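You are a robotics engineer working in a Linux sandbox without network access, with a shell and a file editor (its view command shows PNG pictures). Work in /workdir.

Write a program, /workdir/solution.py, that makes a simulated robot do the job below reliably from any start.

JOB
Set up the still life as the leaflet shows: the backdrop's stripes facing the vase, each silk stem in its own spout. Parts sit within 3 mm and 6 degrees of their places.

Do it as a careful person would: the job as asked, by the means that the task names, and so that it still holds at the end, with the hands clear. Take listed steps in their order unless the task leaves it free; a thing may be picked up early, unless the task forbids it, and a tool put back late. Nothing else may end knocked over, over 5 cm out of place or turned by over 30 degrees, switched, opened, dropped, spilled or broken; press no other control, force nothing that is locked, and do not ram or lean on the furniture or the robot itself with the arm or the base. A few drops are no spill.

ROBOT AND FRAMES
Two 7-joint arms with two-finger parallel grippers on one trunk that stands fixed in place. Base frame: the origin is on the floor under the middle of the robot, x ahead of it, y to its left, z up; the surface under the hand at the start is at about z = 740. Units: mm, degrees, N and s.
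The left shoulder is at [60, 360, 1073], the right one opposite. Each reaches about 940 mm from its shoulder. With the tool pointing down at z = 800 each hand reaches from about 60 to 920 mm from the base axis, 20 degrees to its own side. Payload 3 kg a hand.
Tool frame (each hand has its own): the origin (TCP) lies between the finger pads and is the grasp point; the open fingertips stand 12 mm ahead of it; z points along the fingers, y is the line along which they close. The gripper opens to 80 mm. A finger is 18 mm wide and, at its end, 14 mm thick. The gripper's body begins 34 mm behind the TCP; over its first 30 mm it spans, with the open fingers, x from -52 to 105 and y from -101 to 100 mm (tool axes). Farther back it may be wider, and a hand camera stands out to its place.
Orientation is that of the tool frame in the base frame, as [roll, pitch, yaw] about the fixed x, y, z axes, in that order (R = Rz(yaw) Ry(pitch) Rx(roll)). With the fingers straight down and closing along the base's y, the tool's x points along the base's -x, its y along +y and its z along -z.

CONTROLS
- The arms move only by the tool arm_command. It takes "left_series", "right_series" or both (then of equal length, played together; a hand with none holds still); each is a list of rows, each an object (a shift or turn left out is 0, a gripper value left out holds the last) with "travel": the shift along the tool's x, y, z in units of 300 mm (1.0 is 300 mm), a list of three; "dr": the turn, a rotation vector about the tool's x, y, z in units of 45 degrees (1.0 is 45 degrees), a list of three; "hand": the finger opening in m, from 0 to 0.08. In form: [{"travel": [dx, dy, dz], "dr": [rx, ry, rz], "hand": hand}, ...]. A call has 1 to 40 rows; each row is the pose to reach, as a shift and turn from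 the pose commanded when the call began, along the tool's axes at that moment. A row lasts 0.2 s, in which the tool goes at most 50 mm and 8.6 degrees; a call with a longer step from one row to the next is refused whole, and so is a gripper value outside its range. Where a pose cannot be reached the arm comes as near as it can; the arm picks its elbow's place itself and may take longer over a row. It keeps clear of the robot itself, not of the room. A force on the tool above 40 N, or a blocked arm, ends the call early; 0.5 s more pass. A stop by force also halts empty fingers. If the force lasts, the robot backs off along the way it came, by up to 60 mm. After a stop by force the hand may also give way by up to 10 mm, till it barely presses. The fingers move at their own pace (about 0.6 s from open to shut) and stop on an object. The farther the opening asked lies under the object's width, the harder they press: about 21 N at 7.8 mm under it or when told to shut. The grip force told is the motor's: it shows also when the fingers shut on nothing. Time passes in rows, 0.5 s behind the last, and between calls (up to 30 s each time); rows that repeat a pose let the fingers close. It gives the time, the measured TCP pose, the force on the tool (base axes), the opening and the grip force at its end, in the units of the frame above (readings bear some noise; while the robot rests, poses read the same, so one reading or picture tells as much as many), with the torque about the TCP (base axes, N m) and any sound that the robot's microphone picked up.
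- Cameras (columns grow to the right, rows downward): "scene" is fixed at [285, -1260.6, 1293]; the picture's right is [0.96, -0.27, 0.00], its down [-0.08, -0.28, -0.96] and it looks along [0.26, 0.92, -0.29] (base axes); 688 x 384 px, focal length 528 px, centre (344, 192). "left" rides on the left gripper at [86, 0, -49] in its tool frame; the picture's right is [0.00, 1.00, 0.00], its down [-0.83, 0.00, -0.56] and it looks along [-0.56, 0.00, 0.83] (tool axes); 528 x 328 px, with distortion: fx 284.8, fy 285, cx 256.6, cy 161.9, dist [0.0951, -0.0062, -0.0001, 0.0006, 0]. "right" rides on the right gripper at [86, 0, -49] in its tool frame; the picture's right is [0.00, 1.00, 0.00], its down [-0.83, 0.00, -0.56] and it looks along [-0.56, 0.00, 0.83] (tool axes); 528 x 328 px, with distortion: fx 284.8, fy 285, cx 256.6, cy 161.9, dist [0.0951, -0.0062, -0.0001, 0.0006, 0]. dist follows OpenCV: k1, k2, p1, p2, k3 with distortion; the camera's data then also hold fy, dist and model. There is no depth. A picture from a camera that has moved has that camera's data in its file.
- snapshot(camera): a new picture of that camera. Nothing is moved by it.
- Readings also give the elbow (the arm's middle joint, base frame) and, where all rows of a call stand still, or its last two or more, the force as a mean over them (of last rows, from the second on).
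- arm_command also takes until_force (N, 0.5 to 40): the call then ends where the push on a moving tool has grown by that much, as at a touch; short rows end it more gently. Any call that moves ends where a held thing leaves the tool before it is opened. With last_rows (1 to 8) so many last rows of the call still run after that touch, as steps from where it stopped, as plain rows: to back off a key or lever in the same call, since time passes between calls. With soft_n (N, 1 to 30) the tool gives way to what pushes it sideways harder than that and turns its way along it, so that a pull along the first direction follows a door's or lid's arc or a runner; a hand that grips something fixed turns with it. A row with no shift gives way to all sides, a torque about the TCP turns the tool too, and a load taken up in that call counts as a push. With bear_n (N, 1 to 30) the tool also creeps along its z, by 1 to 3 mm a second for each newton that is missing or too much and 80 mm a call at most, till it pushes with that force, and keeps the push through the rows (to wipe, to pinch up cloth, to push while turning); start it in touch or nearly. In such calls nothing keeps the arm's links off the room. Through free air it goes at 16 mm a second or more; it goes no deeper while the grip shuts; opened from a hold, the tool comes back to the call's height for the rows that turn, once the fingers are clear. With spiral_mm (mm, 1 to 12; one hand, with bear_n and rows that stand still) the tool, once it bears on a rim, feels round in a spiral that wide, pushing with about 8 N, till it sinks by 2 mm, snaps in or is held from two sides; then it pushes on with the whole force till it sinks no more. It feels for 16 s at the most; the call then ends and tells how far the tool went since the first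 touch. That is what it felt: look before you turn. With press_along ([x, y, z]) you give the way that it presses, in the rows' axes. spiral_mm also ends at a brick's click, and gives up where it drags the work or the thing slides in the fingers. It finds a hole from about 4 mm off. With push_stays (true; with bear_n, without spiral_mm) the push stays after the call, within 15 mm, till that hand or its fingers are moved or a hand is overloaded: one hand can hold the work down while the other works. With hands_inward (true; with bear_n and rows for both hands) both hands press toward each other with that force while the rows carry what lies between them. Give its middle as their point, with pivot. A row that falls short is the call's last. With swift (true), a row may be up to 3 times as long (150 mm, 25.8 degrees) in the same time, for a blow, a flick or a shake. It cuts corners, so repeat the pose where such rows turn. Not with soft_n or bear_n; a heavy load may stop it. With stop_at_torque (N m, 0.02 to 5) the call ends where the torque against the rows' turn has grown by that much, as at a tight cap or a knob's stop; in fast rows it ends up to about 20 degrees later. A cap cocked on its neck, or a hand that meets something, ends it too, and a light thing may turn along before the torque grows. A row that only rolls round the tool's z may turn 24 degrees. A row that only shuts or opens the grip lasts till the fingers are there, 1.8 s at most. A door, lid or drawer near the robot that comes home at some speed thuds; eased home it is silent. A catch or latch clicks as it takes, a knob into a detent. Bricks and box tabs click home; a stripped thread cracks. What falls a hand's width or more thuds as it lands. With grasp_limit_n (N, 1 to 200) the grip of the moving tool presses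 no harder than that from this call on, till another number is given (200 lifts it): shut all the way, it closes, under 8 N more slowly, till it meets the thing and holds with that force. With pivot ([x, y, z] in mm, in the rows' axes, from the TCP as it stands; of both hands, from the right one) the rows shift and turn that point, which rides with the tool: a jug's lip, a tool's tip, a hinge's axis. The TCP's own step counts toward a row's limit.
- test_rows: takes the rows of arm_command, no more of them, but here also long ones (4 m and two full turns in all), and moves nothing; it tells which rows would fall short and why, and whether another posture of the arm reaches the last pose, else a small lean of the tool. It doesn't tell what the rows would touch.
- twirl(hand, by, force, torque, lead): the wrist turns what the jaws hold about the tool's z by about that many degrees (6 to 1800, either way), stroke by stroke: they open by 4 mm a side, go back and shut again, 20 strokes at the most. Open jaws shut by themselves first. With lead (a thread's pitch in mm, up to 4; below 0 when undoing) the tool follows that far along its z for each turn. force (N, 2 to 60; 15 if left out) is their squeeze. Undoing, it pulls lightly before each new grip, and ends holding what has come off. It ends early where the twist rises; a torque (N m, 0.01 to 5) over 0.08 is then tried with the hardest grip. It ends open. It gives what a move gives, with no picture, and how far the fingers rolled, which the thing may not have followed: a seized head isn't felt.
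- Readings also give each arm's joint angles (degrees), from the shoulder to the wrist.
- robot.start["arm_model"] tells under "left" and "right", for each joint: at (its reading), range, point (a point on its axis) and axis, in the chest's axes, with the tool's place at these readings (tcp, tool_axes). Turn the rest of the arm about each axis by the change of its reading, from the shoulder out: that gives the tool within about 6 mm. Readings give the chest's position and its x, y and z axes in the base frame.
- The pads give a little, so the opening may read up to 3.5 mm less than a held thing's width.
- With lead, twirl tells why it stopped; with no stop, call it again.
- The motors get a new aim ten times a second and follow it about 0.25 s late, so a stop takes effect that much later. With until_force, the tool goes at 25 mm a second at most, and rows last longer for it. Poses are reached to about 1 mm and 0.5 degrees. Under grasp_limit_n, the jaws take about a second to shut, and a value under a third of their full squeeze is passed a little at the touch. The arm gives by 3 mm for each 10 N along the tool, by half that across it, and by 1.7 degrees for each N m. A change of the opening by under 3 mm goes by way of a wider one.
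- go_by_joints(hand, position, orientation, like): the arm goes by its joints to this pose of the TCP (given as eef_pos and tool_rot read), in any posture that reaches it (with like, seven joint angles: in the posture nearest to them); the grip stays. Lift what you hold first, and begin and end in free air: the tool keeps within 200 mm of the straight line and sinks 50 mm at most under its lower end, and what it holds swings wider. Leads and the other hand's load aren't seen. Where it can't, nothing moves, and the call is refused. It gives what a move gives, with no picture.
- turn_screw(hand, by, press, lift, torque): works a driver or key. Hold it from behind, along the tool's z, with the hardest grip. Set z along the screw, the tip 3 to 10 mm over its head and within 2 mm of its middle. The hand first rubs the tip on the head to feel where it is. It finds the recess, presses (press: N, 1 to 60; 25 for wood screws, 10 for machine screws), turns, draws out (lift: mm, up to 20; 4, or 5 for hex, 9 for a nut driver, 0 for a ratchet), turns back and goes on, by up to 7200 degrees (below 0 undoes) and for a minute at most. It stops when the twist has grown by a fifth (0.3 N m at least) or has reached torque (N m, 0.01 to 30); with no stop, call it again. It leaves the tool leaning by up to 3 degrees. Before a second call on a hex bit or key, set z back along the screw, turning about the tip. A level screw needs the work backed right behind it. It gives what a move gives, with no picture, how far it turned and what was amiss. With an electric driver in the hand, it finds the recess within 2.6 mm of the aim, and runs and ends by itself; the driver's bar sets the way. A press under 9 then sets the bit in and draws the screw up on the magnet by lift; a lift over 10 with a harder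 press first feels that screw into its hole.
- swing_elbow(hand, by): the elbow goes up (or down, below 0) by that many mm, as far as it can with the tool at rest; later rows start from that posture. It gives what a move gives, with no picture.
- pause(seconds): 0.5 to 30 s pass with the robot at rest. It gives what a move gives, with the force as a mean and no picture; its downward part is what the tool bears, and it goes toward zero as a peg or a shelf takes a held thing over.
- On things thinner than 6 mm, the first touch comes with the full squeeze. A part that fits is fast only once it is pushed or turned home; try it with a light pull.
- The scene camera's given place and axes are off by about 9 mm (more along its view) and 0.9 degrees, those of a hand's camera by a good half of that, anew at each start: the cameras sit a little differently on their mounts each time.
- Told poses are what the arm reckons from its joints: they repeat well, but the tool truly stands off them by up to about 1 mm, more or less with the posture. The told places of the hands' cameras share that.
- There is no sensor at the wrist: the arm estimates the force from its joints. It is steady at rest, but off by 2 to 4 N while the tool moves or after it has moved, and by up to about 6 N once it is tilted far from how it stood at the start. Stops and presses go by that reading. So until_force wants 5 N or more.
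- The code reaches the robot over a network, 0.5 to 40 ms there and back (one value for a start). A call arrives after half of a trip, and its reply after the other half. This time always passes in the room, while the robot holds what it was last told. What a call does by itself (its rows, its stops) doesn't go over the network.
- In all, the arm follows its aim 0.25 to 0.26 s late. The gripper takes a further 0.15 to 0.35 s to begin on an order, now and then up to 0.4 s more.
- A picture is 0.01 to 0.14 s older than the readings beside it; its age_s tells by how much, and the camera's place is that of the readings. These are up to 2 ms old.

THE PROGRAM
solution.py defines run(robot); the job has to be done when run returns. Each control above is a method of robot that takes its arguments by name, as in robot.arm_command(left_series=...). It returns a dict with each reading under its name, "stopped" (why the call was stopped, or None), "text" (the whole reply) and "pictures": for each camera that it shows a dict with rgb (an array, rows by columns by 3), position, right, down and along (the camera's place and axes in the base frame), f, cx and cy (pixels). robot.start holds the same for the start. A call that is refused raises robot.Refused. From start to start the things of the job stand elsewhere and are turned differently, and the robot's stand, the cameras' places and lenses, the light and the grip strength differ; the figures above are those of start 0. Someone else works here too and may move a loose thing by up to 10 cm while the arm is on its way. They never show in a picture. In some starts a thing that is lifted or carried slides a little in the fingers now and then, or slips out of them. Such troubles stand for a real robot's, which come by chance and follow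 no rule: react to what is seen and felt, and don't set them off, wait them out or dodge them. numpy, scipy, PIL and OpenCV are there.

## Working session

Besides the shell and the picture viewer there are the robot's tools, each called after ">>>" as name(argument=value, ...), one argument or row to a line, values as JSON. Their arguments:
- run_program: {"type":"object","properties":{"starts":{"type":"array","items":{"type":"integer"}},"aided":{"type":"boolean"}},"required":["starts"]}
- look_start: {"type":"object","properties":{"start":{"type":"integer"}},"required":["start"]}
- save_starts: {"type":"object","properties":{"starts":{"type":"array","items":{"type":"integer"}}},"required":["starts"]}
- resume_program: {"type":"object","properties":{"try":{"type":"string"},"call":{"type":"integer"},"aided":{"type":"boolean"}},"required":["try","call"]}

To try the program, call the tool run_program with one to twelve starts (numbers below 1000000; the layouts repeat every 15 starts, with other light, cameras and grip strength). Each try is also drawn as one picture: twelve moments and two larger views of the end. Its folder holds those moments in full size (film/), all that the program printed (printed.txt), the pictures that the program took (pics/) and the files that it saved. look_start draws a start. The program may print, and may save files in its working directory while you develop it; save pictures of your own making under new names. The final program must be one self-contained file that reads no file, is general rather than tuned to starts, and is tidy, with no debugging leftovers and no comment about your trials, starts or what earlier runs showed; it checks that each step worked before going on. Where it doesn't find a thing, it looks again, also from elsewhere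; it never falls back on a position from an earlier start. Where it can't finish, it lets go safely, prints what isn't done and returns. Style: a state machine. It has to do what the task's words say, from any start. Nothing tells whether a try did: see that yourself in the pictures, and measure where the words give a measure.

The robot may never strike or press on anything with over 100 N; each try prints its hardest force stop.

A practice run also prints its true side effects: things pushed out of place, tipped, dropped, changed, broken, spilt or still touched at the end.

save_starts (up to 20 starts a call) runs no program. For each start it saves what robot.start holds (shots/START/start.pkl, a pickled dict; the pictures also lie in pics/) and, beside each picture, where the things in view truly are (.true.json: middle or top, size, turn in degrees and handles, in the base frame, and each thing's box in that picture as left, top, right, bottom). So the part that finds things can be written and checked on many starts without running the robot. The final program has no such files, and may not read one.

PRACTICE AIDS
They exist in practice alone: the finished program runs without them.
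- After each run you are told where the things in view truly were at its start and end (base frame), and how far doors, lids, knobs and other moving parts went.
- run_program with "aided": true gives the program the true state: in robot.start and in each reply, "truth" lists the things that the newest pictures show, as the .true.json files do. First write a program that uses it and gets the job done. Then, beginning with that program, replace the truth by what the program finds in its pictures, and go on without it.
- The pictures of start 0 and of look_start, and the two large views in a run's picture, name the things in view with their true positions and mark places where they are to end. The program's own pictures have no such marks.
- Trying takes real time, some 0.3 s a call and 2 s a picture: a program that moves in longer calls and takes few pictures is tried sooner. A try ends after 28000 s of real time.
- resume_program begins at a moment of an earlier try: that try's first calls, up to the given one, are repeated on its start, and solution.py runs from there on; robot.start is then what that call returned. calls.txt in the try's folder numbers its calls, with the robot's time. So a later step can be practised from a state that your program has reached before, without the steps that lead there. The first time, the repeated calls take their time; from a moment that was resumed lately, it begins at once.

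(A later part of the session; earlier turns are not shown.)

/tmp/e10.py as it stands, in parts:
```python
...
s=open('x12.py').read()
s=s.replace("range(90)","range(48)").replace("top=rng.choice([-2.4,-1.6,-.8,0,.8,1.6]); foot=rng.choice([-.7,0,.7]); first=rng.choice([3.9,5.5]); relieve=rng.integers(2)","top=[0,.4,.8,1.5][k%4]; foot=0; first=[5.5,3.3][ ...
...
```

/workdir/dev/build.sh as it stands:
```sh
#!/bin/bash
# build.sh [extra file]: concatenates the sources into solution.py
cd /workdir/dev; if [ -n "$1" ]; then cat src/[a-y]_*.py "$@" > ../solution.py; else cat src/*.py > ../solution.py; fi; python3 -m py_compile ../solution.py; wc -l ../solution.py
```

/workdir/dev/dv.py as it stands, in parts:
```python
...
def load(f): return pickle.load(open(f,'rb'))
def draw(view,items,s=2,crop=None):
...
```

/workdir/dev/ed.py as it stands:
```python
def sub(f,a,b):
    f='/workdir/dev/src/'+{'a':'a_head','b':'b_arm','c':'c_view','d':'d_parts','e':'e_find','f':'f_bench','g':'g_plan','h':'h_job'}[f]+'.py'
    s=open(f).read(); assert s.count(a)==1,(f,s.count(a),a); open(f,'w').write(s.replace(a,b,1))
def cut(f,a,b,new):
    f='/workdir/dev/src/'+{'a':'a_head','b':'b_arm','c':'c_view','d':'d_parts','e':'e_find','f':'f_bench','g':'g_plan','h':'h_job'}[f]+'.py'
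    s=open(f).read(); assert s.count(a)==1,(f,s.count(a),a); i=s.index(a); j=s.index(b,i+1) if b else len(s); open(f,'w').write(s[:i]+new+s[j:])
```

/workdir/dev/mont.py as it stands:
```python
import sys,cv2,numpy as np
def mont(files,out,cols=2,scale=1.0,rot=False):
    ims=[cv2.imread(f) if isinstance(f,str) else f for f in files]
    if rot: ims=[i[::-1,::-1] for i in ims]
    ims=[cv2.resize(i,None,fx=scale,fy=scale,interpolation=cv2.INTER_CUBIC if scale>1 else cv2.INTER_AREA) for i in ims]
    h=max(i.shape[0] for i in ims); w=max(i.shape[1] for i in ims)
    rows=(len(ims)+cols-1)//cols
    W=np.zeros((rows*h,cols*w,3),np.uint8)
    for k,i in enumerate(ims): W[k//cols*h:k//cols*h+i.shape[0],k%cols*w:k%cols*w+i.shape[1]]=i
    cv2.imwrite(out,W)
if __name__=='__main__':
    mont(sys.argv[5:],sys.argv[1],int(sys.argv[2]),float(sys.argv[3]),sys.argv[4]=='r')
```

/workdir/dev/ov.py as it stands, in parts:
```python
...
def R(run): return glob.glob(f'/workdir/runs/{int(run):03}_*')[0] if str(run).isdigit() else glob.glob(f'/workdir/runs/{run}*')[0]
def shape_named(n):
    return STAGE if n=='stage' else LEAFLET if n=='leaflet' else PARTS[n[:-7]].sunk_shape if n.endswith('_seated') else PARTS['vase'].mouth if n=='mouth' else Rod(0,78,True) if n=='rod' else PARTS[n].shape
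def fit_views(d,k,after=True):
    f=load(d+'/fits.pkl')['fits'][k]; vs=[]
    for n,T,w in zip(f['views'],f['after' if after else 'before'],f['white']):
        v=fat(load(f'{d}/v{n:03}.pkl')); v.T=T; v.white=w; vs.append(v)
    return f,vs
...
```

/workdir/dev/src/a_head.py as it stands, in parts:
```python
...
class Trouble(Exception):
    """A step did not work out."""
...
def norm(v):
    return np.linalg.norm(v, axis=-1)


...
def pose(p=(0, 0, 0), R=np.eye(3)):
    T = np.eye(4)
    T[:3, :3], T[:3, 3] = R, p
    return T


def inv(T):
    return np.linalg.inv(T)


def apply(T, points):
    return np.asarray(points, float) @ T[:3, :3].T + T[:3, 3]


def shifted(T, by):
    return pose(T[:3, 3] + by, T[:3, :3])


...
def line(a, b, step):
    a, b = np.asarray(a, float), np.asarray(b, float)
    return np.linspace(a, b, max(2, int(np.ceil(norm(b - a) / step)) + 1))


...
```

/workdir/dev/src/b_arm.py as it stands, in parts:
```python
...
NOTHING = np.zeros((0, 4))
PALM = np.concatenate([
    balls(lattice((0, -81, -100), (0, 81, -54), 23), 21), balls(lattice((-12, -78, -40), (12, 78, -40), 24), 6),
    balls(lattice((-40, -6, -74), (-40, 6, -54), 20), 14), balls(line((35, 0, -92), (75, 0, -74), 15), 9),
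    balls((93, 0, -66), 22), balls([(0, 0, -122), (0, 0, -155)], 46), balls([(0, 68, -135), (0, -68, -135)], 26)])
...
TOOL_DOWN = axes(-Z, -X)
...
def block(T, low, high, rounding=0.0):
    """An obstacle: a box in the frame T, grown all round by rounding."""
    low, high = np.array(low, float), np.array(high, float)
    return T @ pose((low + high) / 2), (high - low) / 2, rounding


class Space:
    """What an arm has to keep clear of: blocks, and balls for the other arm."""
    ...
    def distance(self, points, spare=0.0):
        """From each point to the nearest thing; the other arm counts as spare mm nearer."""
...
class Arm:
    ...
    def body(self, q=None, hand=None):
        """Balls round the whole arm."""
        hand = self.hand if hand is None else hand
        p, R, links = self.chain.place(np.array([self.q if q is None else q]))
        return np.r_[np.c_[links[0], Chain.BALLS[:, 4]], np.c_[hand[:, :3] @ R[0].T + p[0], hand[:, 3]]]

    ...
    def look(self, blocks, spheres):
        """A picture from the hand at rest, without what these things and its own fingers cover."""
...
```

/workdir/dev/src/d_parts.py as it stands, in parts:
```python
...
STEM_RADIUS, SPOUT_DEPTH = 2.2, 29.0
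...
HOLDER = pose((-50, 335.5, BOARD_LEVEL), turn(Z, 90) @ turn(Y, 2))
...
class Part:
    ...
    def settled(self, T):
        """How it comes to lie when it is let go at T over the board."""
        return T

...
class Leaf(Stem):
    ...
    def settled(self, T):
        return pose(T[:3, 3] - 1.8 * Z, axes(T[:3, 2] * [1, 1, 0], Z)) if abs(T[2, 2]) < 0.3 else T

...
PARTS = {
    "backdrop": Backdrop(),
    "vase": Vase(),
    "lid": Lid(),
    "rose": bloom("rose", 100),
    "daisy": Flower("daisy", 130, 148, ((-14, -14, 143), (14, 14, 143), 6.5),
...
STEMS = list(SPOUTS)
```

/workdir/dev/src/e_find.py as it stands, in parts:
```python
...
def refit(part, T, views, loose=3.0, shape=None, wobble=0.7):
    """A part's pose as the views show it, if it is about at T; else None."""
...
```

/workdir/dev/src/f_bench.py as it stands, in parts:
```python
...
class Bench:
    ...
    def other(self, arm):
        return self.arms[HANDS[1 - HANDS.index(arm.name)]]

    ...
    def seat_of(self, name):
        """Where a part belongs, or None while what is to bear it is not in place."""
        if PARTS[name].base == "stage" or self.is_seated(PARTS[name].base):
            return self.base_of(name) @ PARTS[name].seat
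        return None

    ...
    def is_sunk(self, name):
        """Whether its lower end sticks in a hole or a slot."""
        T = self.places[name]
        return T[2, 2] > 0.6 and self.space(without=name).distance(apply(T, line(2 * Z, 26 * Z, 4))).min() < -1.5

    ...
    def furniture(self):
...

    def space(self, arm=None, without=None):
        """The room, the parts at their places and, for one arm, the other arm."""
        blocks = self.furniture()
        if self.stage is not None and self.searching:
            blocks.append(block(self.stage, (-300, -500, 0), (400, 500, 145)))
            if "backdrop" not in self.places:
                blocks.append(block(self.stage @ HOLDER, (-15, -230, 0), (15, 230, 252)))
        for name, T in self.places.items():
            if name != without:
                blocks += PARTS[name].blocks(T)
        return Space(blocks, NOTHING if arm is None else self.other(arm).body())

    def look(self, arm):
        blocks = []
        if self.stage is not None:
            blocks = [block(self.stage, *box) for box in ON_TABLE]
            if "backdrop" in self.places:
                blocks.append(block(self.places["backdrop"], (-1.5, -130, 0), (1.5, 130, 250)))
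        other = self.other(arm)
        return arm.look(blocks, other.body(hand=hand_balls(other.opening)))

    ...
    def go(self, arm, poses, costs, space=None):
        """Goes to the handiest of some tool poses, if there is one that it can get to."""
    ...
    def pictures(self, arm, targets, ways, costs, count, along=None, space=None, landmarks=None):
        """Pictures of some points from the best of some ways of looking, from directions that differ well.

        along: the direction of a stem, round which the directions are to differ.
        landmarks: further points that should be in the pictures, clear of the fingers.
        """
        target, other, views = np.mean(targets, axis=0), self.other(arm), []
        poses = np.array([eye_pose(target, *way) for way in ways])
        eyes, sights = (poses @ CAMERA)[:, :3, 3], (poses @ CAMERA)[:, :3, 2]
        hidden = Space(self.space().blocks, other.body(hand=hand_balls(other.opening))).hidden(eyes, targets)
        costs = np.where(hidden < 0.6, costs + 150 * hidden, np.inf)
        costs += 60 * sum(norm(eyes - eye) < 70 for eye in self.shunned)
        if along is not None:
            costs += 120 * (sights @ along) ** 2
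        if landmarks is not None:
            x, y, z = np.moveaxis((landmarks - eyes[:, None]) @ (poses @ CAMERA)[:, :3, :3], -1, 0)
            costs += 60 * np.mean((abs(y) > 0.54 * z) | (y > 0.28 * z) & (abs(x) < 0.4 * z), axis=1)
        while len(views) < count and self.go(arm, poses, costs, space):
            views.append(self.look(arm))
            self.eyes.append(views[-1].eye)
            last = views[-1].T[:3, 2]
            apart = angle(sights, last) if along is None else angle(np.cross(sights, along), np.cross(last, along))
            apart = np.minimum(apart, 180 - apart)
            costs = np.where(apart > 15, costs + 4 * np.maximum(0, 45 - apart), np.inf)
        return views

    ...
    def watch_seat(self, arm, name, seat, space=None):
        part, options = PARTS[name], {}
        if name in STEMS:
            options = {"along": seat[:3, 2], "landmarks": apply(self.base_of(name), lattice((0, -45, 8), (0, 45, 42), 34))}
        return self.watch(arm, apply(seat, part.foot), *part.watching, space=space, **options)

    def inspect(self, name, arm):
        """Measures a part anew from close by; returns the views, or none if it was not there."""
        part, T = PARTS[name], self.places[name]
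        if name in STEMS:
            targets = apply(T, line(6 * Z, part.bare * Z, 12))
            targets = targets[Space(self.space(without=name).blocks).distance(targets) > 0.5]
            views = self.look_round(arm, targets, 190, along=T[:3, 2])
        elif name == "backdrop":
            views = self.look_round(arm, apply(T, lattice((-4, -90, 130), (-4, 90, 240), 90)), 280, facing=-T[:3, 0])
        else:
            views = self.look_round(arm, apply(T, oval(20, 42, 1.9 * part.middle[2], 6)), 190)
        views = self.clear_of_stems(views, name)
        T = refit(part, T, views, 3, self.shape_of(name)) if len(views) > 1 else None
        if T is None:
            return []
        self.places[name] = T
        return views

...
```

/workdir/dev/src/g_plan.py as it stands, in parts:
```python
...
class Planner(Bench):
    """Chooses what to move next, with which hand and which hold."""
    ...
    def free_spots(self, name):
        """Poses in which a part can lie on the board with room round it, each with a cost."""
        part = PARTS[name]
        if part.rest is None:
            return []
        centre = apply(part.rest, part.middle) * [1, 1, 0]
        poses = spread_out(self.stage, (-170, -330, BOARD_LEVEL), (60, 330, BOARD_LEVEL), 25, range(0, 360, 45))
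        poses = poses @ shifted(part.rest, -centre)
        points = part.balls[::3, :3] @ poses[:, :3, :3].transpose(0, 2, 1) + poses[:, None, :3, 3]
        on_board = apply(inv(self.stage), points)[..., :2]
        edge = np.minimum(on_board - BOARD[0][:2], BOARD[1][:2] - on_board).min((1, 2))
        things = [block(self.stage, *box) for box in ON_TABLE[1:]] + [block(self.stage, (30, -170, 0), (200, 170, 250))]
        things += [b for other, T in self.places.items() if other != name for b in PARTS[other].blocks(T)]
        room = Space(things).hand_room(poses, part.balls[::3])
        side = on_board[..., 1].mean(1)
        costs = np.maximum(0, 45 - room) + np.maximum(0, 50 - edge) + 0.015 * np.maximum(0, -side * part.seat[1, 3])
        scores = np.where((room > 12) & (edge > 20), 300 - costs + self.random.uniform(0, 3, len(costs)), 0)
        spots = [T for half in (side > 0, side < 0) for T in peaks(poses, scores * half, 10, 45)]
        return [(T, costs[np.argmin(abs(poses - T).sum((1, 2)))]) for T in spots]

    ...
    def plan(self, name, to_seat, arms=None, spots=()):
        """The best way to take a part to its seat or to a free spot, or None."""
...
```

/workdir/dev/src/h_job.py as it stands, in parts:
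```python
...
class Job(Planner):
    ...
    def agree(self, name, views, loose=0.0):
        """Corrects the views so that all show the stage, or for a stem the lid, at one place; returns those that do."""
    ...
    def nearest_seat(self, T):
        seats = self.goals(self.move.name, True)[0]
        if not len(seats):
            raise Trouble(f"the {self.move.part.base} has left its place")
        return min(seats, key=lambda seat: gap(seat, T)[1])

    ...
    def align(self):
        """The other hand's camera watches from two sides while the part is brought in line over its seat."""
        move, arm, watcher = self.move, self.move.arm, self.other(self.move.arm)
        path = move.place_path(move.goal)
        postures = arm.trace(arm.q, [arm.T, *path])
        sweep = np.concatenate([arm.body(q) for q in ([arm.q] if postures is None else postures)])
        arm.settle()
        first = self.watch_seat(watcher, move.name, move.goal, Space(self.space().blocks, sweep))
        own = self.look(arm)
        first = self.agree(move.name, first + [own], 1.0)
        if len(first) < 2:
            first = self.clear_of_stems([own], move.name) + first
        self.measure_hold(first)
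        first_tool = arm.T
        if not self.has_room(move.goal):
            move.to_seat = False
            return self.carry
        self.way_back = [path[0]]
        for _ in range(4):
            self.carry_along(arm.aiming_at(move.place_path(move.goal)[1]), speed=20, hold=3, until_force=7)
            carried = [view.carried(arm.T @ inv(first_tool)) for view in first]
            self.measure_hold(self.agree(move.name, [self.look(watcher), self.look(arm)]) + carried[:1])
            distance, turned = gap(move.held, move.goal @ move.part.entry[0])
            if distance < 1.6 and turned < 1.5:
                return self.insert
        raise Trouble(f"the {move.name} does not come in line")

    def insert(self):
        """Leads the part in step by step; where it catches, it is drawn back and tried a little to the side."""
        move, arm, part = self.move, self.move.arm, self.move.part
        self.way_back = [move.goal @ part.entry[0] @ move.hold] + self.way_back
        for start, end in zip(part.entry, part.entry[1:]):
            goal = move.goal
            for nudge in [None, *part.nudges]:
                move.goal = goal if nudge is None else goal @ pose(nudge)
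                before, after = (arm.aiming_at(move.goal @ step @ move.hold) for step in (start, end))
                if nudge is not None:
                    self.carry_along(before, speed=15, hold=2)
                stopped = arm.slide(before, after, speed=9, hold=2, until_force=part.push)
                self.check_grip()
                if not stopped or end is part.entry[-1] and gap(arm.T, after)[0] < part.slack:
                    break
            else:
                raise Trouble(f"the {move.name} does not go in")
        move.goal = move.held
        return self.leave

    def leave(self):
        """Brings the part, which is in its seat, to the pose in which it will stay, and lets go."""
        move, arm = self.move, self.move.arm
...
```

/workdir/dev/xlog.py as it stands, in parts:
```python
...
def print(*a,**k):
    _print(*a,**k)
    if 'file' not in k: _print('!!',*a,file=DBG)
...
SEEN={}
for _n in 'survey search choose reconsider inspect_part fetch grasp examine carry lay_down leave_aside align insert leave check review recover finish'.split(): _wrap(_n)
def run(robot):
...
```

```bash
cd /workdir/dev; cat ov.py; cat vv.py; cat t58.py; ./lg 038_start416 'inspect_part.*fern' 75 150 | grep -v MOVED
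```

```text
from dv import *
import sys
def R(run): return glob.glob(f'/workdir/runs/{int(run):03}_*')[0] if str(run).isdigit() else glob.glob(f'/workdir/runs/{run}*')[0]
def shape_named(n):
    return STAGE if n=='stage' else LEAFLET if n=='leaflet' else PARTS[n[:-7]].sunk_shape if n.endswith('_seated') else PARTS['vase'].mouth if n=='mouth' else Rod(0,78,True) if n=='rod' else PARTS[n].shape
def fit_views(d,k,after=True):
    f=load(d+'/fits.pkl')['fits'][k]; vs=[]
    for n,T,w in zip(f['views'],f['after' if after else 'before'],f['white']):
        v=fat(load(f'{d}/v{n:03}.pkl')); v.T=T; v.white=w; vs.append(v)
    return f,vs
if __name__=='__main__':
    d=R(sys.argv[1]); s=float(sys.argv[2]); crop=tuple(map(int,sys.argv[3].split('x'))) if sys.argv[3]!='0' else None; ims=[]
    for k in sys.argv[5:]:
        if k[0]=='v': ims.append(cv2.resize(bgr(fat(load(f'{d}/v{int(k[1:]):03}.pkl')),True),None,fx=s,fy=s)); continue
        f,vs=fit_views(d,int(k))
        for v in vs:
            try: im=draw(v,[(shape_named(f['name']),f['T'])],s,crop)
            except Exception: im=draw(v,[],s)[:crop[1],:crop[0]]
            im=np.ascontiguousarray(im); cv2.putText(im,f'{k}:v{v.n}',(4,14),0,.5,(0,255,255),1); ims.append(im)
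    mont(ims,'/tmp/o.png',int(sys.argv[4]))
# vv.py RUN scale cols n n n...  plain views
from dv import *
import sys
ims=[cv2.resize(load(f'/workdir/runs/{sys.argv[1]}/v{int(n):03}.pkl')['raw'][:,:,::-1].copy(),None,fx=float(sys.argv[2]),fy=float(sys.argv[2])) for n in sys.argv[4:]]
c=int(sys.argv[3]); ims+=[ims[0]*0]*(-len(ims)%c)
cv2.imwrite('/tmp/o.png',np.concatenate([np.concatenate(ims[k:k+c],1) for k in range(0,len(ims),c)]))
import re,glob,sys
for run in sorted(glob.glob('/workdir/runs/'+sys.argv[1]+'_*')):
    L=open(run+'/debug.txt').read().split('\n'); out={}
    for k,l in enumerate(L):
        m=re.match(r'  \. place (\w+) .*\[ *([\d.]+) +([\d.]+) *\]$',l)
        if m and m[1] in sys.argv[2:] and float(m[2])<12 and 'true' in L[k+1]:
            t=re.search(r'\[(.*)\] (\S+) (\S+)',L[k+1]); c=[float(x) for x in t[1].split()]
            y=re.search(r'y\[(.*?)\]',l)[1].split(); z=re.search(r'z\[(.*?)\]',l)[1].split(); import math
            yaw=math.degrees(math.atan(-float(y[0])/float(y[1]))); ty=(float(t[2]))%180-90
            out.setdefault(m[1],[]).append(f"{m[2]}/{m[3]}{'*' if 'SEATED' in l else ''}"+(f"({yaw:+.0f}|{ty:+.0f})" if m[1]!='backdrop' else f"({c[0]-58:+.1f})"))
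    print(run[-3:],*[k[0]+': '+' '.join(v) for k,v in out.items()],sep='  ')
inspect_part #469 t705 r1086 cpu54 fern left seat c96 o11 hold[-1.6 2.2 65.2] z[0.52 -0.75 -0.41]
 . view 113 left az1 el20 eye [-164. 229. 109.]
 . view 114 left az-50 el20 eye [-100. 361. 110.]
 . fit#140 fern_seated v[113, 114] sh0.69 met[125, 123] d[1.2 1.3 0.2] r[0.7 -0.6 0.3] [11.3 226.9 -11.5] z[-0.02 -0.01 1.] y[-0.03 1. 0.01]
fetch #476 t716 r1097 cpu55 fern left seat c94 o11 hold[-1.6 2.2 65.2] z[0.52 -0.75 -0.41]
 . #477 cmd left rows5 op11.2 F[2.2, -0.2, 1.4] 
 . view 115 left az-53 el59 eye [-26. 266. 168.]
 . fit#141 fern_seated v[113, 114, 115] sh0.63 met[125, 122, 100] d[-0.7 -0.1 0.] r[-0.2 0.4 -2.6] [10.6 226.7 -11.5] z[-0.01 -0.01 1.] y[0.02 1. 0.01
grasp #482 t726 r1107 cpu55 
 . #484 cmd left rows4 op11.2 F[2.2, 0.2, -0.1] T[10.3 224.9 67.] yaw-90 B[-8.5 252.4 82.] yaw-91 
 . #486 cmd left rows9 op11.2 F[2.2, 0.2, 0.2] T[10.3 224.9 67.] yaw-90 B[9.8 225.9 67.7] yaw-91 
 . #488 cmd left rows5 op3.9 F[2.5, 0.6, 0.4] T[10.3 224.9 67.] yaw-89 B[9.8 225.9 67.7] yaw-91 
 . #490 cmd left rows6 op4.2 F[2.4, 0.0, -0.8] T[8.3 223.9 121.] yaw-88 B[8.3 225.3 122.1] yaw-91 
examine #490 t734 r1119 cpu55 
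carry #490 t734 r1119 cpu55 fern left seat c94 o11 hold[-1.5 2. 65.3] z[0.52 -0.75 -0.41]
 . #491 swing left to [-22. 109. 213.] err2 extra+0.1 op4.2 
align #491 t735 r1121 cpu55 
 . view 116 right az30 el10 eye [-189. -44. 171.]
 . view 117 right az71 el38 eye [-87. -126. 284.]
 . view 118 left az-71 el26 eye [-28. 158. 273.]
 . fit#142 lid v[116, 117, 118] sh0.73 met[161, 62, 4] d[-0.7 -0.5 0.] r[-0. -0. 0.3] [-21.1 -1.6 80.5] z[0. 0. 1.] y[-0.01 1. -0.]
 . fit#143 fern v[116, 117] sh0.66 met[155, 32] d[0.8 -2.7 -1.6] r[-1.2 -0.8 3.3] [-20. 57.7 145.6] z[-0.02 0.6 0.8] y[-0.06 0.79 -0.6]
 . fit#144 fern v[116, 117] sh0.57 met[130, 30] d[-0.3 -0.6 1.5] r[-0.3 0. 0.9] [-20.2 57.1 145.9] z[-0.02 0.61 0.79] y[-0.08 0.79 -0.61]
 . #503 cmd left rows9 op4.2 F[5.0, -0.1, -0.3] 
 . view 119 right az71 el38 eye [-87. -126. 284.]
 . view 120 left az-72 el27 eye [-27. 144. 254.]
 . fit#146 lid v[119, 120] sh0.57 met[65, 11] d[-0. -0. -0.] r[0. -0. 0.] [-21.1 -1.6 80.5] z[0. 0. 1.] y[-0.01 1. -0.]
 . fit#147 fern v[119, 116] sh0.66 met[69, 130] d[0.5 0.2 -0.1] r[-0. -0.3 3.6] [-22. 45.7 124.9] z[-0.01 0.59 0.81] y[-0.07 0.81 -0.59]
 . fit#148 fern v[119, 116] sh0.65 met[70, 131] d[0. -0. 1.7] r[-0. -0. 0.8] [-22. 45.7 124.9] z[-0.01 0.59 0.81] y[-0.09 0.8 -0.59]
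insert #505 t753 r1147 cpu58 fern left seat c94 o11 hold[-1.5 3.6 67.3] z[0.52 -0.74 -0.43]
 . #506 cmd left rows22 op4.2 F[4.0, -0.2, 3.4] 
leave #506 t759 r1159 cpu58 
 . #508 cmd left rows7 op4.2 F[4.7, -0.4, 3.8] T[-22.7 74.9 160.] yaw-82 B[-22.3 74.5 161.6] yaw-89 
 . #510 cmd left rows5 op11.2 F[4.3, -1.1, 0.1] T[-21.7 74.9 160.] yaw-82 B[-22.3 74.5 161.7] yaw-90 
 . #512 cmd left rows5 op11.2 F[4.2, -0.8, 1.3] T[-21.7 74.9 160.] yaw-82 B[-49.2 116.6 154.8] yaw-89 
check #512 t764 r1172 cpu58 
 . view 121 left az-71 el24 eye [-55. 171. 217.]
 . view 122 right az40 el23 eye [-163. -65. 211.]
 . view 123 right az-9 el10 eye [-213. 88. 171.]
 . fit#150 lid v[121, 122, 123] sh0.66 met[46, 139, 123] d[-0. -0. -0.] r[0. -0. 0.] [-21.1 -1.6 80.5] z[0. 0. 1.] y[-0.01 1. -0.]
 . fit#151 fern_seated v[121, 122, 123] sh0.69 met[95, 167, 121] d[-0.1 0.7 -0.1] r[-1.1 -0.1 4.1] [-21.4 25.2 99.7] z[-0.02 0.64 0.77] y[-0.08 0.76 -
 . view 124 left az10 el9 eye [-211. 26. 169.]
 . view 125 left az-49 el10 eye [-146. 202. 165.]
 . fit#152 lid v[121, 122, 123, 124, 125] sh0.71 met[46, 139, 123, 140, 103] d[-0. -0. -0.] r[-0. -0. 0.] [-21.1 -1.6 80.5] z[0. 0. 1.] y[-0.01 1. -0.
 . fit#153 fern_seated v[121, 122, 123, 124, 125] sh0.68 met[95, 168, 119, 172, 96] d[-0.1 0. 0.] r[0.1 0.1 0.1] [-21.5 25.2 99.7] z[-0.02 0.64 0.77] 
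 . view 126 right az20 el22 eye [-194. -7. 210.]
 . view 127 right az70 el38 eye [-88. -124. 284.]
 . fit#154 lid v[121, 122, 123, 124, 125, 126, 127] sh0.68 met[46, 139, 123, 140, 103, 136, 54] d[-0. -0. -0.] r[-0. -0. 0.] [-21.1 -1.6 80.5] z[0. 0.
 . fit#155 fern_seated v[121, 122, 123, 124, 125, 126, 127] sh0.69 met[98, 166, 123, 170, 97, 158, 87] d[0.2 -0.1 -0.1] r[-0. -0.1 0.1] [-21.3 25.1 99
choose #541 t811 r1223 cpu62 
 . place fern [-21.3 25.1 99.8] z[-0.02 0.64 0.77] y[-0.09 0.76 -0.64] SEATED [2. 6.]
 . true silk fern [-21.7 74.9 160.] -82.0 40
review #541 t811 r1223 cpu62 
 . view 128 left az-29 el15 eye [-242. 131. 206.]
 . view 129 left az21 el15 eye [-262. -87. 204.]
 . #551 swing right to err8 extra+0.3 op11.2 
 . view 130 right az40 el15 eye [-221. -165. 209.]
 . view 131 right az-9 el15 eye [-276. 46. 209.]
 . fit#156 stage v[128, 129, 130, 131] sh0.44 met[125, 117, 127, 140] d[0. -0. -0.] r[0. -0. -0.] [0. -0. -0.] z[-0. -0. 1.] y[0. 1. 0.]
 . fit#157 backdrop_seated v[128, 129, 130, 131] sh0.62 met[109, 115, 88, 96] d[-0.2 1. 0.1] r[0.2 0.2 -0.3] [57.6 0.2 0.1] z[0.01 -0. 1.] y[-0. 1. 0.
 . fit#158 stage v[128, 129, 130, 131] sh0.44 met[125, 117, 127, 140] d[0. -0. -0.] r[0. -0. -0.] [0. -0. -0.] z[-0. -0. 1.] y[0. 1. 0.]
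 . fit#159 lid v[128, 129, 130, 131] sh0.79 met[129, 149, 147, 137] d[-0.2 -0.4 0.2] r[-0.1 -1.1 0.1] [-21.4 -2. 80.7] z[-0.02 0. 1.] y[-0.01 1. -0.]
 . fit#160 lid v[128, 129, 130, 131] sh0.73 met[133, 142, 137, 139] d[-0. -0. -0.] r[-0. -0. -0.] [-21.4 -2. 80.5] z[0. 0. 1.] y[-0.01 1. -0.]
 . fit#161 rose_seated v[128, 129, 130, 131] sh0.73 met[49, 44, 50, 62] d[0. -0.7 -0.4] r[0.7 -1. -0.] [-21.8 -2.9 97.4] z[-0.04 0.01 1.] y[0.11 0.99 
 . fit#162 lid v[128, 129, 130, 131] sh0.75 met[133, 142, 137, 141] d[-0. -0. -0.] r[-0. -0. -0.] [-21.4 -2. 80.5] z[0. 0. 1.] y[-0.01 1. -0.]
 . fit#163 daisy_seated v[128, 129, 130, 131] sh0.81 met[67, 79, 82, 67] d[1.1 -0.1 -1.6] r[-0.2 0.1 0.] [-20.3 12.1 97.5] z[-0.02 0.36 0.93] y[-0.1 0
 . fit#164 lid v[128, 129, 130, 131] sh0.74 met[134, 146, 139, 139] d[-0. -0. -0.] r[-0. -0. -0.] [-21.4 -2. 80.5] z[0. 0. 1.] y[-0.01 1. -0.]
 . fit#165 poppy_seated v[128, 129, 130, 131] sh0.71 met[58, 80, 50, 69] d[-0.2 0.2 -0.8] r[0.4 0.6 -0.] [-21.2 -15. 98.5] z[-0. -0.37 0.93] y[-0.01 0
 . fit#166 lid v[128, 129, 130, 131] sh0.76 met[132, 141, 137, 141] d[-0. -0. -0.] r[-0. -0. -0.] [-21.4 -2. 80.5] z[0. 0. 1.] y[-0.01 1. -0.]
 . fit#167 sprig_seated v[128, 129, 130, 131] sh0.76 met[134, 132, 138, 144] d[-1.6 0.3 -0.4] r[0. -0.2 0.7] [-20.2 -28. 100.] z[-0.01 -0.65 0.76] y[0
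 . fit#168 lid v[128, 129, 130, 131] sh0.75 met[136, 138, 134, 139] d[-0. -0. -0.] r[-0. -0. -0.] [-21.4 -2. 80.5] z[0. 0. 1.] y[-0.01 1. -0.]
```

```bash
cd /workdir/dev; cat dv.py | head -60; python3 vv.py 038_start416 1.3 2 118 120 121 115
```

```text
import pickle,glob,json,os,time
for _f in sorted(glob.glob('/workdir/dev/src/[a-y]_*.py')): exec(compile(open(_f).read(),_f,'exec'))
np.set_printoptions(suppress=True,precision=2,linewidth=170)
from mont import mont
def load(f): return pickle.load(open(f,'rb'))
def draw(view,items,s=2,crop=None):
    im=cv2.resize(np.clip(view.raw,0,255).astype(np.uint8)[:,:,::-1],None,fx=s,fy=s,interpolation=cv2.INTER_CUBIC)
    allp=[]
    for shape,T in items:
        for pts,al,col,w in shape.features(view,T):
            px=view.project(pts); px=px[view.shows(px,view.depth(pts))]; allp.append(px)
            for p in px: cv2.circle(im,tuple(np.round(((p+.5)*s-.5)*8).astype(int)),6,(0,0,255) if w==0 else (255,0,0),-1,cv2.LINE_AA,3)
    if crop:
        c=np.concatenate(allp); c=((c.min(0)+c.max(0))/2*s).astype(int); x=np.clip(c[0]-crop[0]//2,0,im.shape[1]-crop[0]); y=np.clip(c[1]-crop[1]//2,0,im.shape[0]-crop[1]); im=im[y:y+crop[1],x:x+crop[0]]
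    return im
def rect(v,o,a,b,n,m,step):
    g=np.array(o,float)+np.arange(n)[None,:,None]*step*np.array(a,float)+np.arange(m)[:,None,None]*step*np.array(b,float)
    uv=v.project(g).astype(np.float32); return cv2.remap(np.clip(v.raw,0,255).astype(np.uint8),uv[...,0],uv[...,1],cv2.INTER_CUBIC)[:,:,::-1]
def grid(im,step,s=10):
    im=im.copy(); n=int(round(s/step)); o=im.copy()
    for k in range(0,im.shape[1],n): o[:,k]=(0,0,255) if k//n%5==0 else (255,255,0)
    for k in range(0,im.shape[0],n): o[k,:]=(0,0,255) if k//n%5==0 else (255,255,0)
    return cv2.addWeighted(im,.7,o,.3,0)
def shapefit(make,par,T,views,names=None,iters=4,reach=2.5,fixed=()):
    """offline: refine shape parameters"""
    par=np.array(par,float)
    for it in range(iters):
        JJ=[];rr=[];ww=[]
        for v in views:
            base=list(make(par).features(v,T))
            alts=[]
            for k in range(len(par)):
                q=par.copy(); q[k]+=.05; alts.append(list(make(q).features(v,T)))
            for i,f in enumerate(base):
                pts,sl,off,st=feel_edges(v,*f,reach)
                if len(pts)==0: continue
                J=np.zeros((len(pts),len(par)))
                for k in range(len(par)):
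                    P2,A2=alts[k][i][:2]
                    if len(P2)==0: continue
                    j=np.argmin(((pts[:,None]-P2[None])**2).sum(-1),1); d=P2[j]-pts; d-=A2[j]*(d*A2[j]).sum(1)[:,None]
                    x=(d*sl).sum(1)/.05; J[:,k]=np.where(norm(d)<.5,x,0)
                JJ.append(J); rr.append(off); ww.append(np.minimum(st/max(np.median(st),.008),1)**2)
        J=np.concatenate(JJ); r=np.concatenate(rr); w0=np.concatenate(ww); st=np.zeros(len(par))
        reg=np.array([1e6 if k in fixed else .5 for k in range(len(par))])
        for sc in (2,1,.6,.6):
            w=w0/(1+((r-J@st)/sc)**2)**2; st=np.linalg.solve((J.T*w)@J+np.diag(reg),(J.T*w)@r)
        par+=st
    return par
def truth(s):
    T={}
    for c in ['scene','left','right']:
        for t in json.load(open(f'/workdir/shots/{s}/pics/000_{c}.true.json'))['things']: T[t['name']]=t
    return T
def stage_true(s):
    c=truth(s)['silk fern']['centre']; return np.array([c[0]-10,c[1]-225,768.])
def fat(d):
    v=View.__new__(View); v.__dict__.update(d); v.raw=v.raw.astype(np.float32); v.open_to=v.open_to.astype(np.float32); v.channels={}; return v
def survey(k):
    f=[f for f in glob.glob('/workdir/runs/01[01]_start*/survey.pkl') if int(f.split('start')[1].split('/')[0])%15==k][0]
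```

View /tmp/o.png

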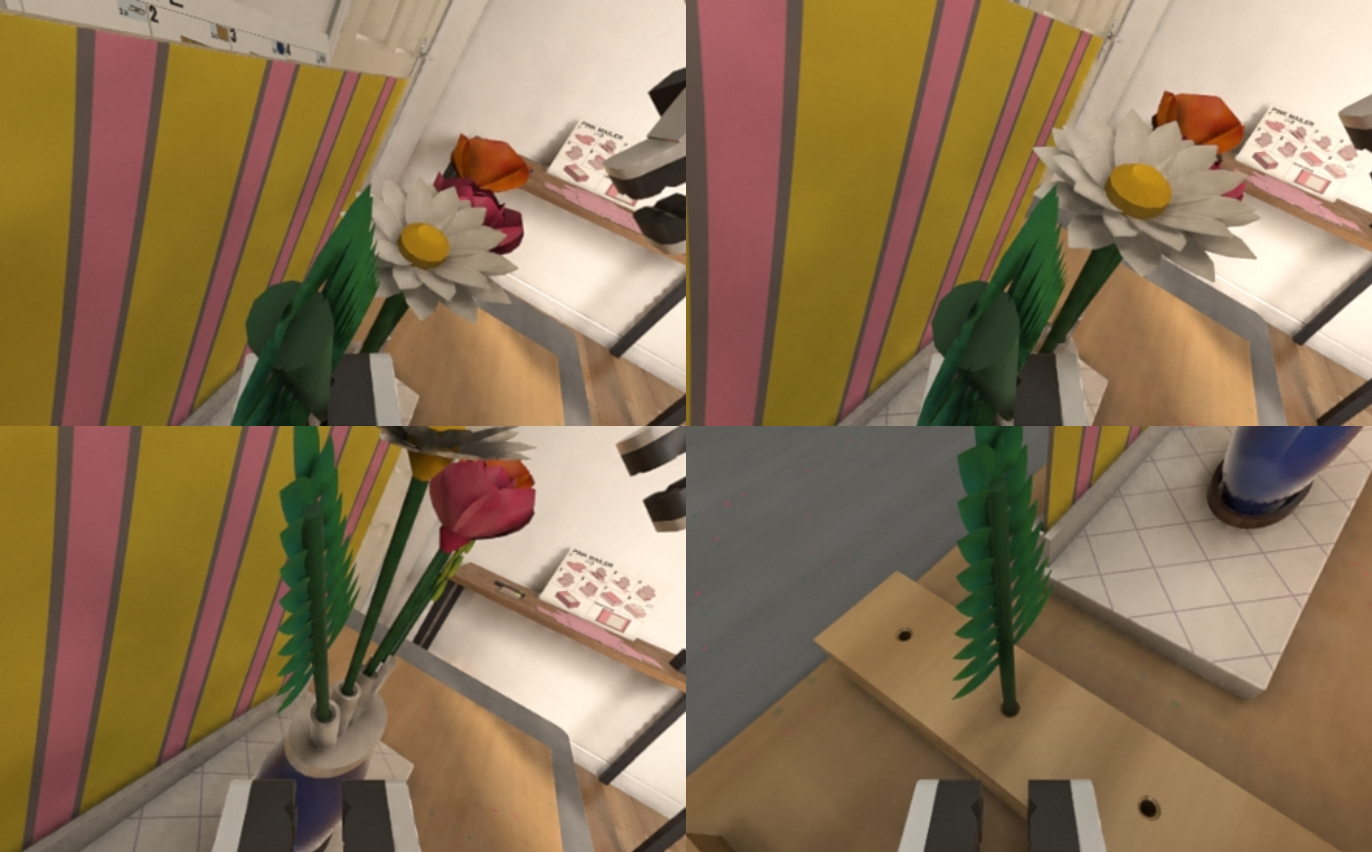

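```bash
cd /workdir/dev; grep -n 'fit#.*sprig' ../runs/038_start416/debug.txt | head -4 | cut -c1-120; python3 - <<'E'
from ov import *
d=R('038_start416'); F=load(d+'/fits.pkl')['fits']
ks=[k for k,f in enumerate(F) if f['name'].startswith(('sprig','fern')) and f['state'] in('fetch','check')]
print([(k,F[k]['name'],F[k]['state'],F[k]['views']) for k in ks])
ims=[]
for k in ks:
    f,vs=fit_views(d,k)
    if len(vs)>3: continue
    v=vs[-1] if f['state']=='fetch' else vs[0]
    im=draw(v,[(shape_named(f['name']),f['T'])],3,(380,800)); ims.append(np.ascontiguousarray(im))
mont(ims,'/tmp/o.png',4)
E
```

```text
433:  . fit#128 sprig_seated v[102, 103] sh0.51 met[69, 47] d[ 1.9 -0.4  0.6] r[-0.  -1.6  0.6] [-107.7  224.8  -11.4] z
437:  . fit#129 sprig_seated v[102, 103, 104] sh0.46 met[61, 54, 65] d[-0.6  0.3 -0.3] r[0.5 0.8 1.3] [-108.3  225.1  -1
455:  . fit#131 sprig v[105, 106] sh0.64 met[126, 60] d[-0.4  0.6  1.3] r[-0.6  0.2 -0.8] [-20.3 -64.  146. ] z[ 0.01 -0
456:  . fit#132 sprig v[105, 106] sh0.64 met[125, 60] d[-0.   0.1  0.8] r[ 0.  0. -0.] [-20.4 -63.9 146. ] z[ 0.01 -0.58
[(129, 'sprig_seated', 'fetch', [102, 103, 104]), (139, 'sprig_seated', 'check', [110, 111, 112]), (141, 'fern_seated', 'fetch', [113, 114, 115]), (151, 'fern_seated', 'check', [121, 122, 123]), (153, 'fern_seated', 'check', [121, 122, 123, 124, 125]), (155, 'fern_seated', 'check', [121, 122, 123, 124, 125, 126, 127])]
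```

View /tmp/o.png

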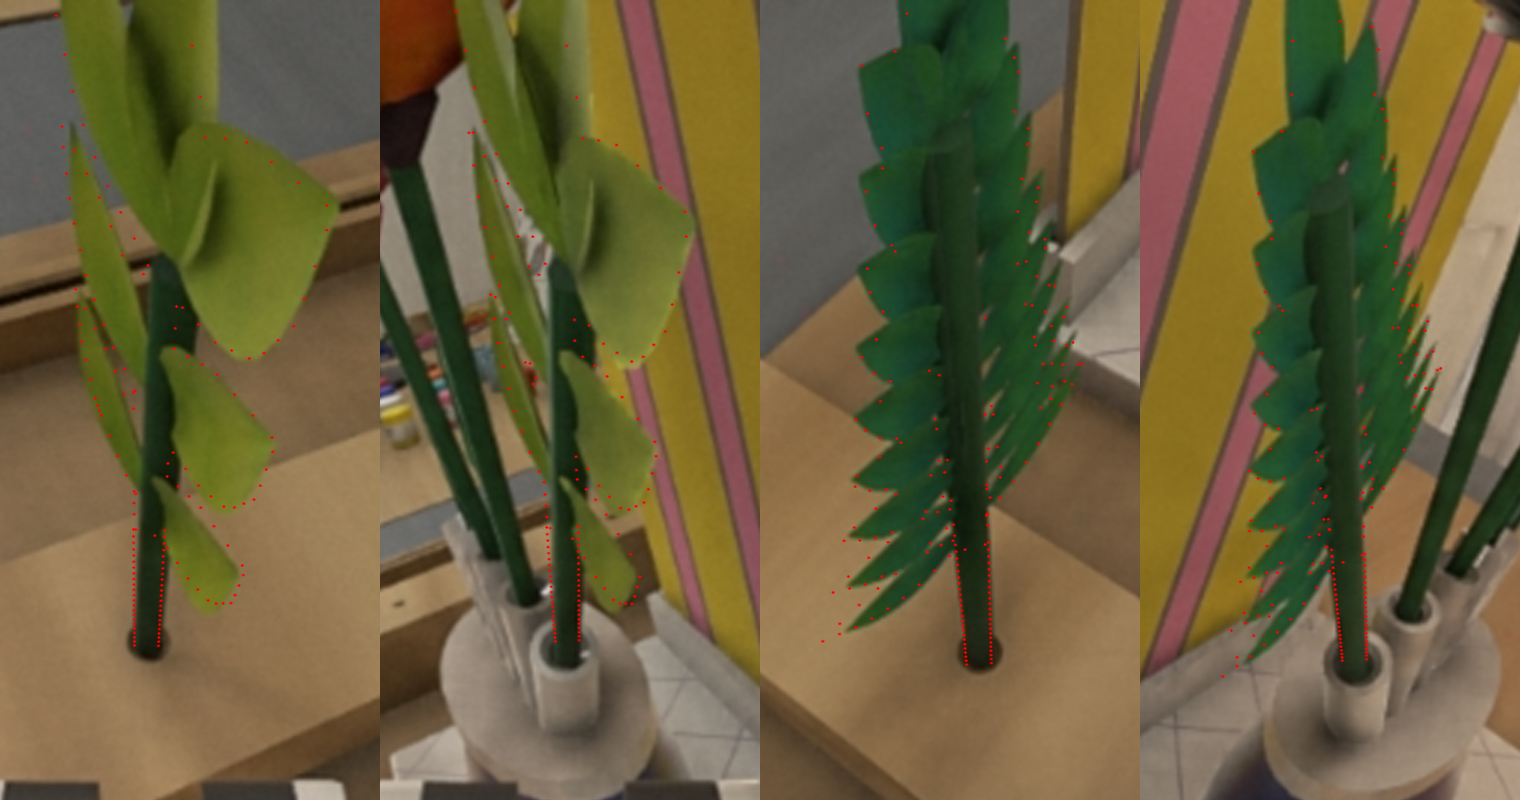

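```bash
cd /workdir/dev; rm -rf src_old8; cp -r src src_old8; python3 - <<'E'
from ed import *
cut('f','    def space(self, arm=None','    def look(self, arm)','''    def solids(self, without=None):
        """The room and the parts at their places."""
        return self.furniture() + [b for name, T in self.places.items() if name != without for b in PARTS[name].blocks(T)]

    def space(self, arm=None, without=None):
        """The solids, the room that parts not yet found may take up and, for one arm, the other arm."""
        blocks = self.solids(without)
        if self.stage is not None and self.searching:
            blocks.append(block(self.stage, (-300, -500, 0), (400, 500, 145)))
            if "backdrop" not in self.places:
                blocks.append(block(self.stage @ HOLDER, (-15, -230, 0), (15, 230, 252)))
        return Space(blocks, NOTHING if arm is None else self.other(arm).body())

''')
sub('f','self.space(without=name).distance(apply(T, line(2 * Z, 26 * Z, 4)))','Space(self.solids(name)).distance(apply(T, line(2 * Z, 26 * Z, 4)))')
sub('f','Space(self.space().blocks, other.body','Space(self.solids(), other.body')
sub('f','Space(self.space(without=name).blocks).distance(targets)','Space(self.solids(name)).distance(targets)')
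sub('h','Space(self.space().blocks, sweep)','Space(self.solids(), sweep)')
# retakeable spots
sub('g','''        poses = poses @ shifted(part.rest, -centre)
''','''        set_up = Space([block(self.stage, (-55, -115, 0), (70, 115, 230))])
        hand_room = set_up.hand_room(poses @ pose(-15 * X, TOOL_DOWN), PALM[::3])
        poses = poses @ shifted(part.rest, -centre)
''')
sub('g','''        costs = np.maximum(0, 45 - room) + np.maximum(0, 50 - edge) + 0.015 * np.maximum(0, -side * part.seat[1, 3])
''','''        costs = np.maximum(0, [45 - room, 50 - edge, 1.5 * (20 - hand_room), -0.015 * side * part.seat[1, 3]]).sum(0)
''')
sub('g','"""Poses in which a part can lie on the board with room round it, each with a cost."""','"""Poses in which a part can lie on the board, with room for the hand even later on; each with a cost."""')
# confirm
sub('h','''        self.way_back = [move.goal @ part.entry[0] @ move.hold] + self.way_back
        for start''','''        self.way_back, caught = [move.goal @ part.entry[0] @ move.hold] + self.way_back, False
        for start''')
sub('h','''                    break
            else:
                raise Trouble(f"the {move.name} does not go in")
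        move.goal = move.held
        return self.leave
''','''                    break
                caught = True
            else:
                raise Trouble(f"the {move.name} does not go in")
        move.goal = move.held
        return self.confirm if caught and move.name in STEMS else self.leave

    def confirm(self):
        """A stem that has caught on the rim may have gone beside its spout, so it is looked at before it is let go."""
        move = self.move
        views = self.agree(move.name, self.watch_seat(self.other(move.arm), move.name, move.goal))
        T = refit(move.part, move.held, views, 3, move.part.sunk_shape, wobble=0)
        if T is None or norm(apply(inv(T) @ self.nearest_seat(T), SPOUT_DEPTH * Z)[:2]) > 4:
            raise Trouble(f"the {move.name} is not to be seen in its spout")
        return self.leave
''')
E
sed -i 's/align insert leave/align insert confirm leave/' xlog.py; ./build.sh xlog.py; cat t10.py | head -50
```

```text
2422 ../solution.py
from dv import *
import sys
class FakeRobot:
    def __init__(s,k): s.start=load(f'/workdir/shots/{k}/start.pkl')
NM={'rose':'silk rose','daisy':'silk daisy','poppy':'silk poppy'}
LAY=load('layouts.pkl')
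for k in map(int,sys.argv[1:]) if sys.argv[1:] else range(15):
    b=Planner(FakeRobot(k)); b.stage,b.leaflet,P=LAY[k]; b.places=dict(P); b.searching=False; txt=[]
    if k==12:
        b.places['daisy']=b.stage@pose((4,274.6,-13),axes((.973,-.225,.052),-Z)); b.places['poppy']=b.stage@pose((-71,386,-28),axes((.10,-.14,.985),-X))
    for name in PARTS:
        for _ in range(7):
            t=time.time()
            m=b.next_move(name)
            if not m: txt.append(f'FAIL {name}'); b.places[name]=b.seat_of(name); break
            g=m.hold
            txt.append(f"{m.name}{'' if m.to_seat else '->ASIDE'} {m.arm.name[0]} {m.cost:.0f}"+(f" o{m.grip.opening} s{g[2,3]:.0f} b{-np.degrees(np.arcsin(g[2,2])):.0f}" if m.name in STEMS else '')+f" {time.time()-t:.0f}s")
            b.places[m.name]=m.goal if m.to_seat else m.part.settled(m.goal); txt[-1]+="" if m.to_seat else str(apply(inv(b.stage)@m.goal,m.part.middle)[:2].round())
            if m.to_seat: break
    print(k,*txt,sep=' | ',flush=True)
```

```bash
cd /workdir/dev; cat > t71.py <<'E'
from dv import *
import sys
class FakeRobot:
    def __init__(s,k): s.start=load(f'/workdir/shots/{k}/start.pkl')
LAY=load('layouts.pkl')
for k in map(int,sys.argv[1:]):
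    for name in ('poppy','fern'):
        b=Planner(FakeRobot(k)); b.stage,b.leaflet,P=LAY[k]; b.places=dict(P); b.searching=False; txt=[]
        for n in PARTS:
            if n==name: break
            b.places[n]=b.seat_of(n)
        spots=sorted(b.free_spots(name),key=lambda s:s[1])
        for T,c in spots[:14:2]:
            b.places[name]=PARTS[name].settled(T); m=b.plan(name,True) or b.plan(name,False)
            r=inv(b.stage)@T
            txt.append(f"{apply(r,PARTS[name].middle)[:2].round()} a{np.degrees(np.arctan2(r[1,2],r[0,2])):.0f} c{c:.0f} "+('NO' if not m else f"{'S' if m.to_seat else 'A'}{m.cost:.0f}"))
        print(k,name,*txt,sep=' | ',flush=True)
E
(timeout 500 python3 t71.py 12 8 > /tmp/a.txt &  timeout 500 python3 t71.py 9 6 > /tmp/b.txt; wait); cat /tmp/a.txt /tmp/b.txt | sed 's/  */ /g; s/\[ /[/g; s/\. / /g; s/\.\]/]/g'
```

```text
12 | poppy | [-32 -306] a0 c0 S73 | [-78 -232] a-45 c0 S73 | [-147 -183] a-90 c0 S78 | [-78 -257] a-135 c0 S94 | [-55 -281] a180 c0 S74 | [-170 12] a90 c18 S74 | [-170 61] a90 c28 S77
12 | fern | [-170 12] a-90 c30 S209 | [-170 37] a90 c30 S229 | [-170 -12] a-90 c34 S211 | [-170 -12] a90 c37 S239 | [-170 -61] a90 c57 S248 | [-147 -134] a90 c64 S289 | [-124 -183] a-90 c73 S216
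8 | poppy | [-32 -306] a-0 c0 S80 | [-78 -232] a-45 c0 S81 | [-147 -183] a-90 c0 S86 | [-78 -257] a-135 c0 S104 | [-55 -281] a180 c0 S83 | [-170 12] a90 c18 S80 | [-170 61] a90 c28 S81
8 | fern | [-170 37] a90 c30 S201 | [-170 12] a-90 c30 S178 | [-170 -12] a-90 c34 S179 | [-170 -12] a90 c37 S203 | [-170 -61] a90 c57 S203 | [-147 -134] a90 c64 S244 | [-124 -183] a-90 c73 S307
9 | poppy | [-32 -306] a0 c0 S73 | [-78 -232] a-45 c0 S74 | [-147 -183] a-90 c0 S80 | [-78 -257] a-135 c0 S103 | [-55 -281] a180 c0 S75 | [-170 12] a90 c18 S78 | [-170 61] a90 c28 S78
9 | fern | [-170 86] a90 c31 S217 | [-170 61] a-90 c31 S178 | [-170 -12] a-90 c34 S186 | [-170 -12] a90 c37 S258 | [-170 -61] a90 c57 S248 | [-147 -134] a90 c64 S313 | [-124 -183] a-90 c73 S314
6 | poppy | [-32 -306] a0 c0 S68 | [-78 -232] a-45 c0 S71 | [-147 -183] a-90 c0 S88 | [-78 -257] a-135 c0 S75 | [-55 -281] a180 c0 S71 | [-170 12] a90 c18 S70 | [-170 61] a90 c28 S71
6 | fern | [-170 37] a90 c30 S220 | [-170 61] a-90 c30 S195 | [-170 -12] a-90 c34 S198 | [-170 -12] a90 c37 S221 | [-170 -61] a90 c57 S211 | [-147 -134] a90 c64 S214 | [-124 -183] a-90 c73 S196
```

```bash
cd /workdir/dev; cat > t72.py <<'E'
# dataset of leaf fits with truth
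import re,glob,sys,pickle,numpy as np
D=[]
for run in sorted(glob.glob('/workdir/runs/03[3458]_*')):
    txt=open(run+'/debug.txt').read(); S=re.split(r'\n(?=[a-z_]+ #)',txt); name=None
    F=pickle.load(open(run+'/fits.pkl','rb')); stage=F['stage']; F=F['fits']
    def tr(s): return [(np.array(c.split(),float),float(y)%180-90) for c,y in re.findall(r'T\[(.*?)\] yaw(\S+) B',s)]
    for k,s in enumerate(S[:-2]):
        w=s.split()
        if w[0]=='inspect_part': name=w[5]; hand=w[6]
        if name not in('fern','sprig'): continue
        fits=[int(x) for x in re.findall(r'fit#(\d+) '+name,s)]; views=[(int(a),b) for a,b in re.findall(r'view (\d+) (\w+)',s)]
        t=None
        if w[0]=='fetch' and fits and S[k+1].startswith('grasp'): t=tr(S[k+1])[:1]; f=fits[0]
        if w[0]=='check' and fits and S[k-1].startswith('leave'): t=tr(S[k-1])[-1:]; f=fits[0]
        if w[0]=='align' and fits and S[k+2].startswith('leave'):
            t=tr(S[k+2])[:1]; f=fits[0]
            if t:
                b=float(re.findall(r' B\[.*?\] yaw(\S+)',S[k+2])[0])%180-90; t=[(t[0][0],t[0][1]-b)]
        if t: D.append(dict(run=run,name=name,state=w[0],hand=hand,fit=F[f],fits=[F[i] for i in fits],views=views,centre=t[0][0],yaw=t[0][1],stage=stage))
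pickle.dump(D,open('leafdata.pkl','wb'))
import collections
print(collections.Counter((d['name'],d['state'],d['fit']['name']) for d in D))
def yaw(T): y=T[:3,1]*np.sign(T[1,1]); return np.degrees(np.arctan2(-y[0],y[1]))
for key in sorted({(d['name'],d['state'],d['fit']['name']) for d in D}):
    if key[1]=='align': continue
    e=np.array([(yaw(d['fit']['T'])-d['yaw']+90)%180-90 for d in D if (d['name'],d['state'],d['fit']['name'])==key])
    print(key,len(e),e.mean().round(1),e.std().round(1),np.sort(e).round().astype(int))
E
python3 t72.py
```

```text
Counter({('sprig', 'fetch', 'sprig_seated'): 46, ('sprig', 'check', 'sprig_seated'): 46, ('fern', 'fetch', 'fern_seated'): 44, ('fern', 'check', 'fern_seated'): 39, ('sprig', 'align', 'sprig'): 38, ('fern', 'align', 'fern'): 37, ('fern', 'fetch', 'fern'): 11, ('sprig', 'fetch', 'sprig'): 4})
('fern', 'check', 'fern_seated') 39 0.0 7.0 [-3 -3 -2 -2 -2 -2 -2 -2 -2 -2 -2 -2 -2 -2 -2 -2 -1 -1 -1 -1 -1 -1 -1 -1
 -1 -1 -1 -1 -1 -1 -1  0  0  0  0  2  2  2 43]
('fern', 'fetch', 'fern') 11 0.2 0.2 [0 0 0 0 0 0 0 0 0 0 1]
('fern', 'fetch', 'fern_seated') 44 -0.1 1.1 [-2 -2 -2 -1 -1 -1 -1 -1 -1 -1 -1 -1 -1 -1 -1 -1 -1 -1 -1 -1 -1 -1 -1 -1
  0  0  0  0  0  0  0  0  0  0  1  1  1  1  2  2  2  2  2  3]
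('sprig', 'check', 'sprig_seated') 46 1.6 3.2 [-7 -6  0  0  0  0  0  0  0  1  1  1  1  1  1  1  1  1  1  1  1  1  1  1
  1  2  2  2  2  2  2  2  2  2  2  2  2  2  3  3  3  3  3  4  9 18]
('sprig', 'fetch', 'sprig') 4 -0.1 0.2 [0 0 0 0]
('sprig', 'fetch', 'sprig_seated') 46 1.3 1.5 [-4 -3 -2 -1  0  1  1  1  1  1  1  1  1  1  1  1  1  1  1  1  2  2  2  2
  2  2  2  2  2  2  2  2  2  2  2  2  2  2  2  2  2  2  2  3  3  4]
```

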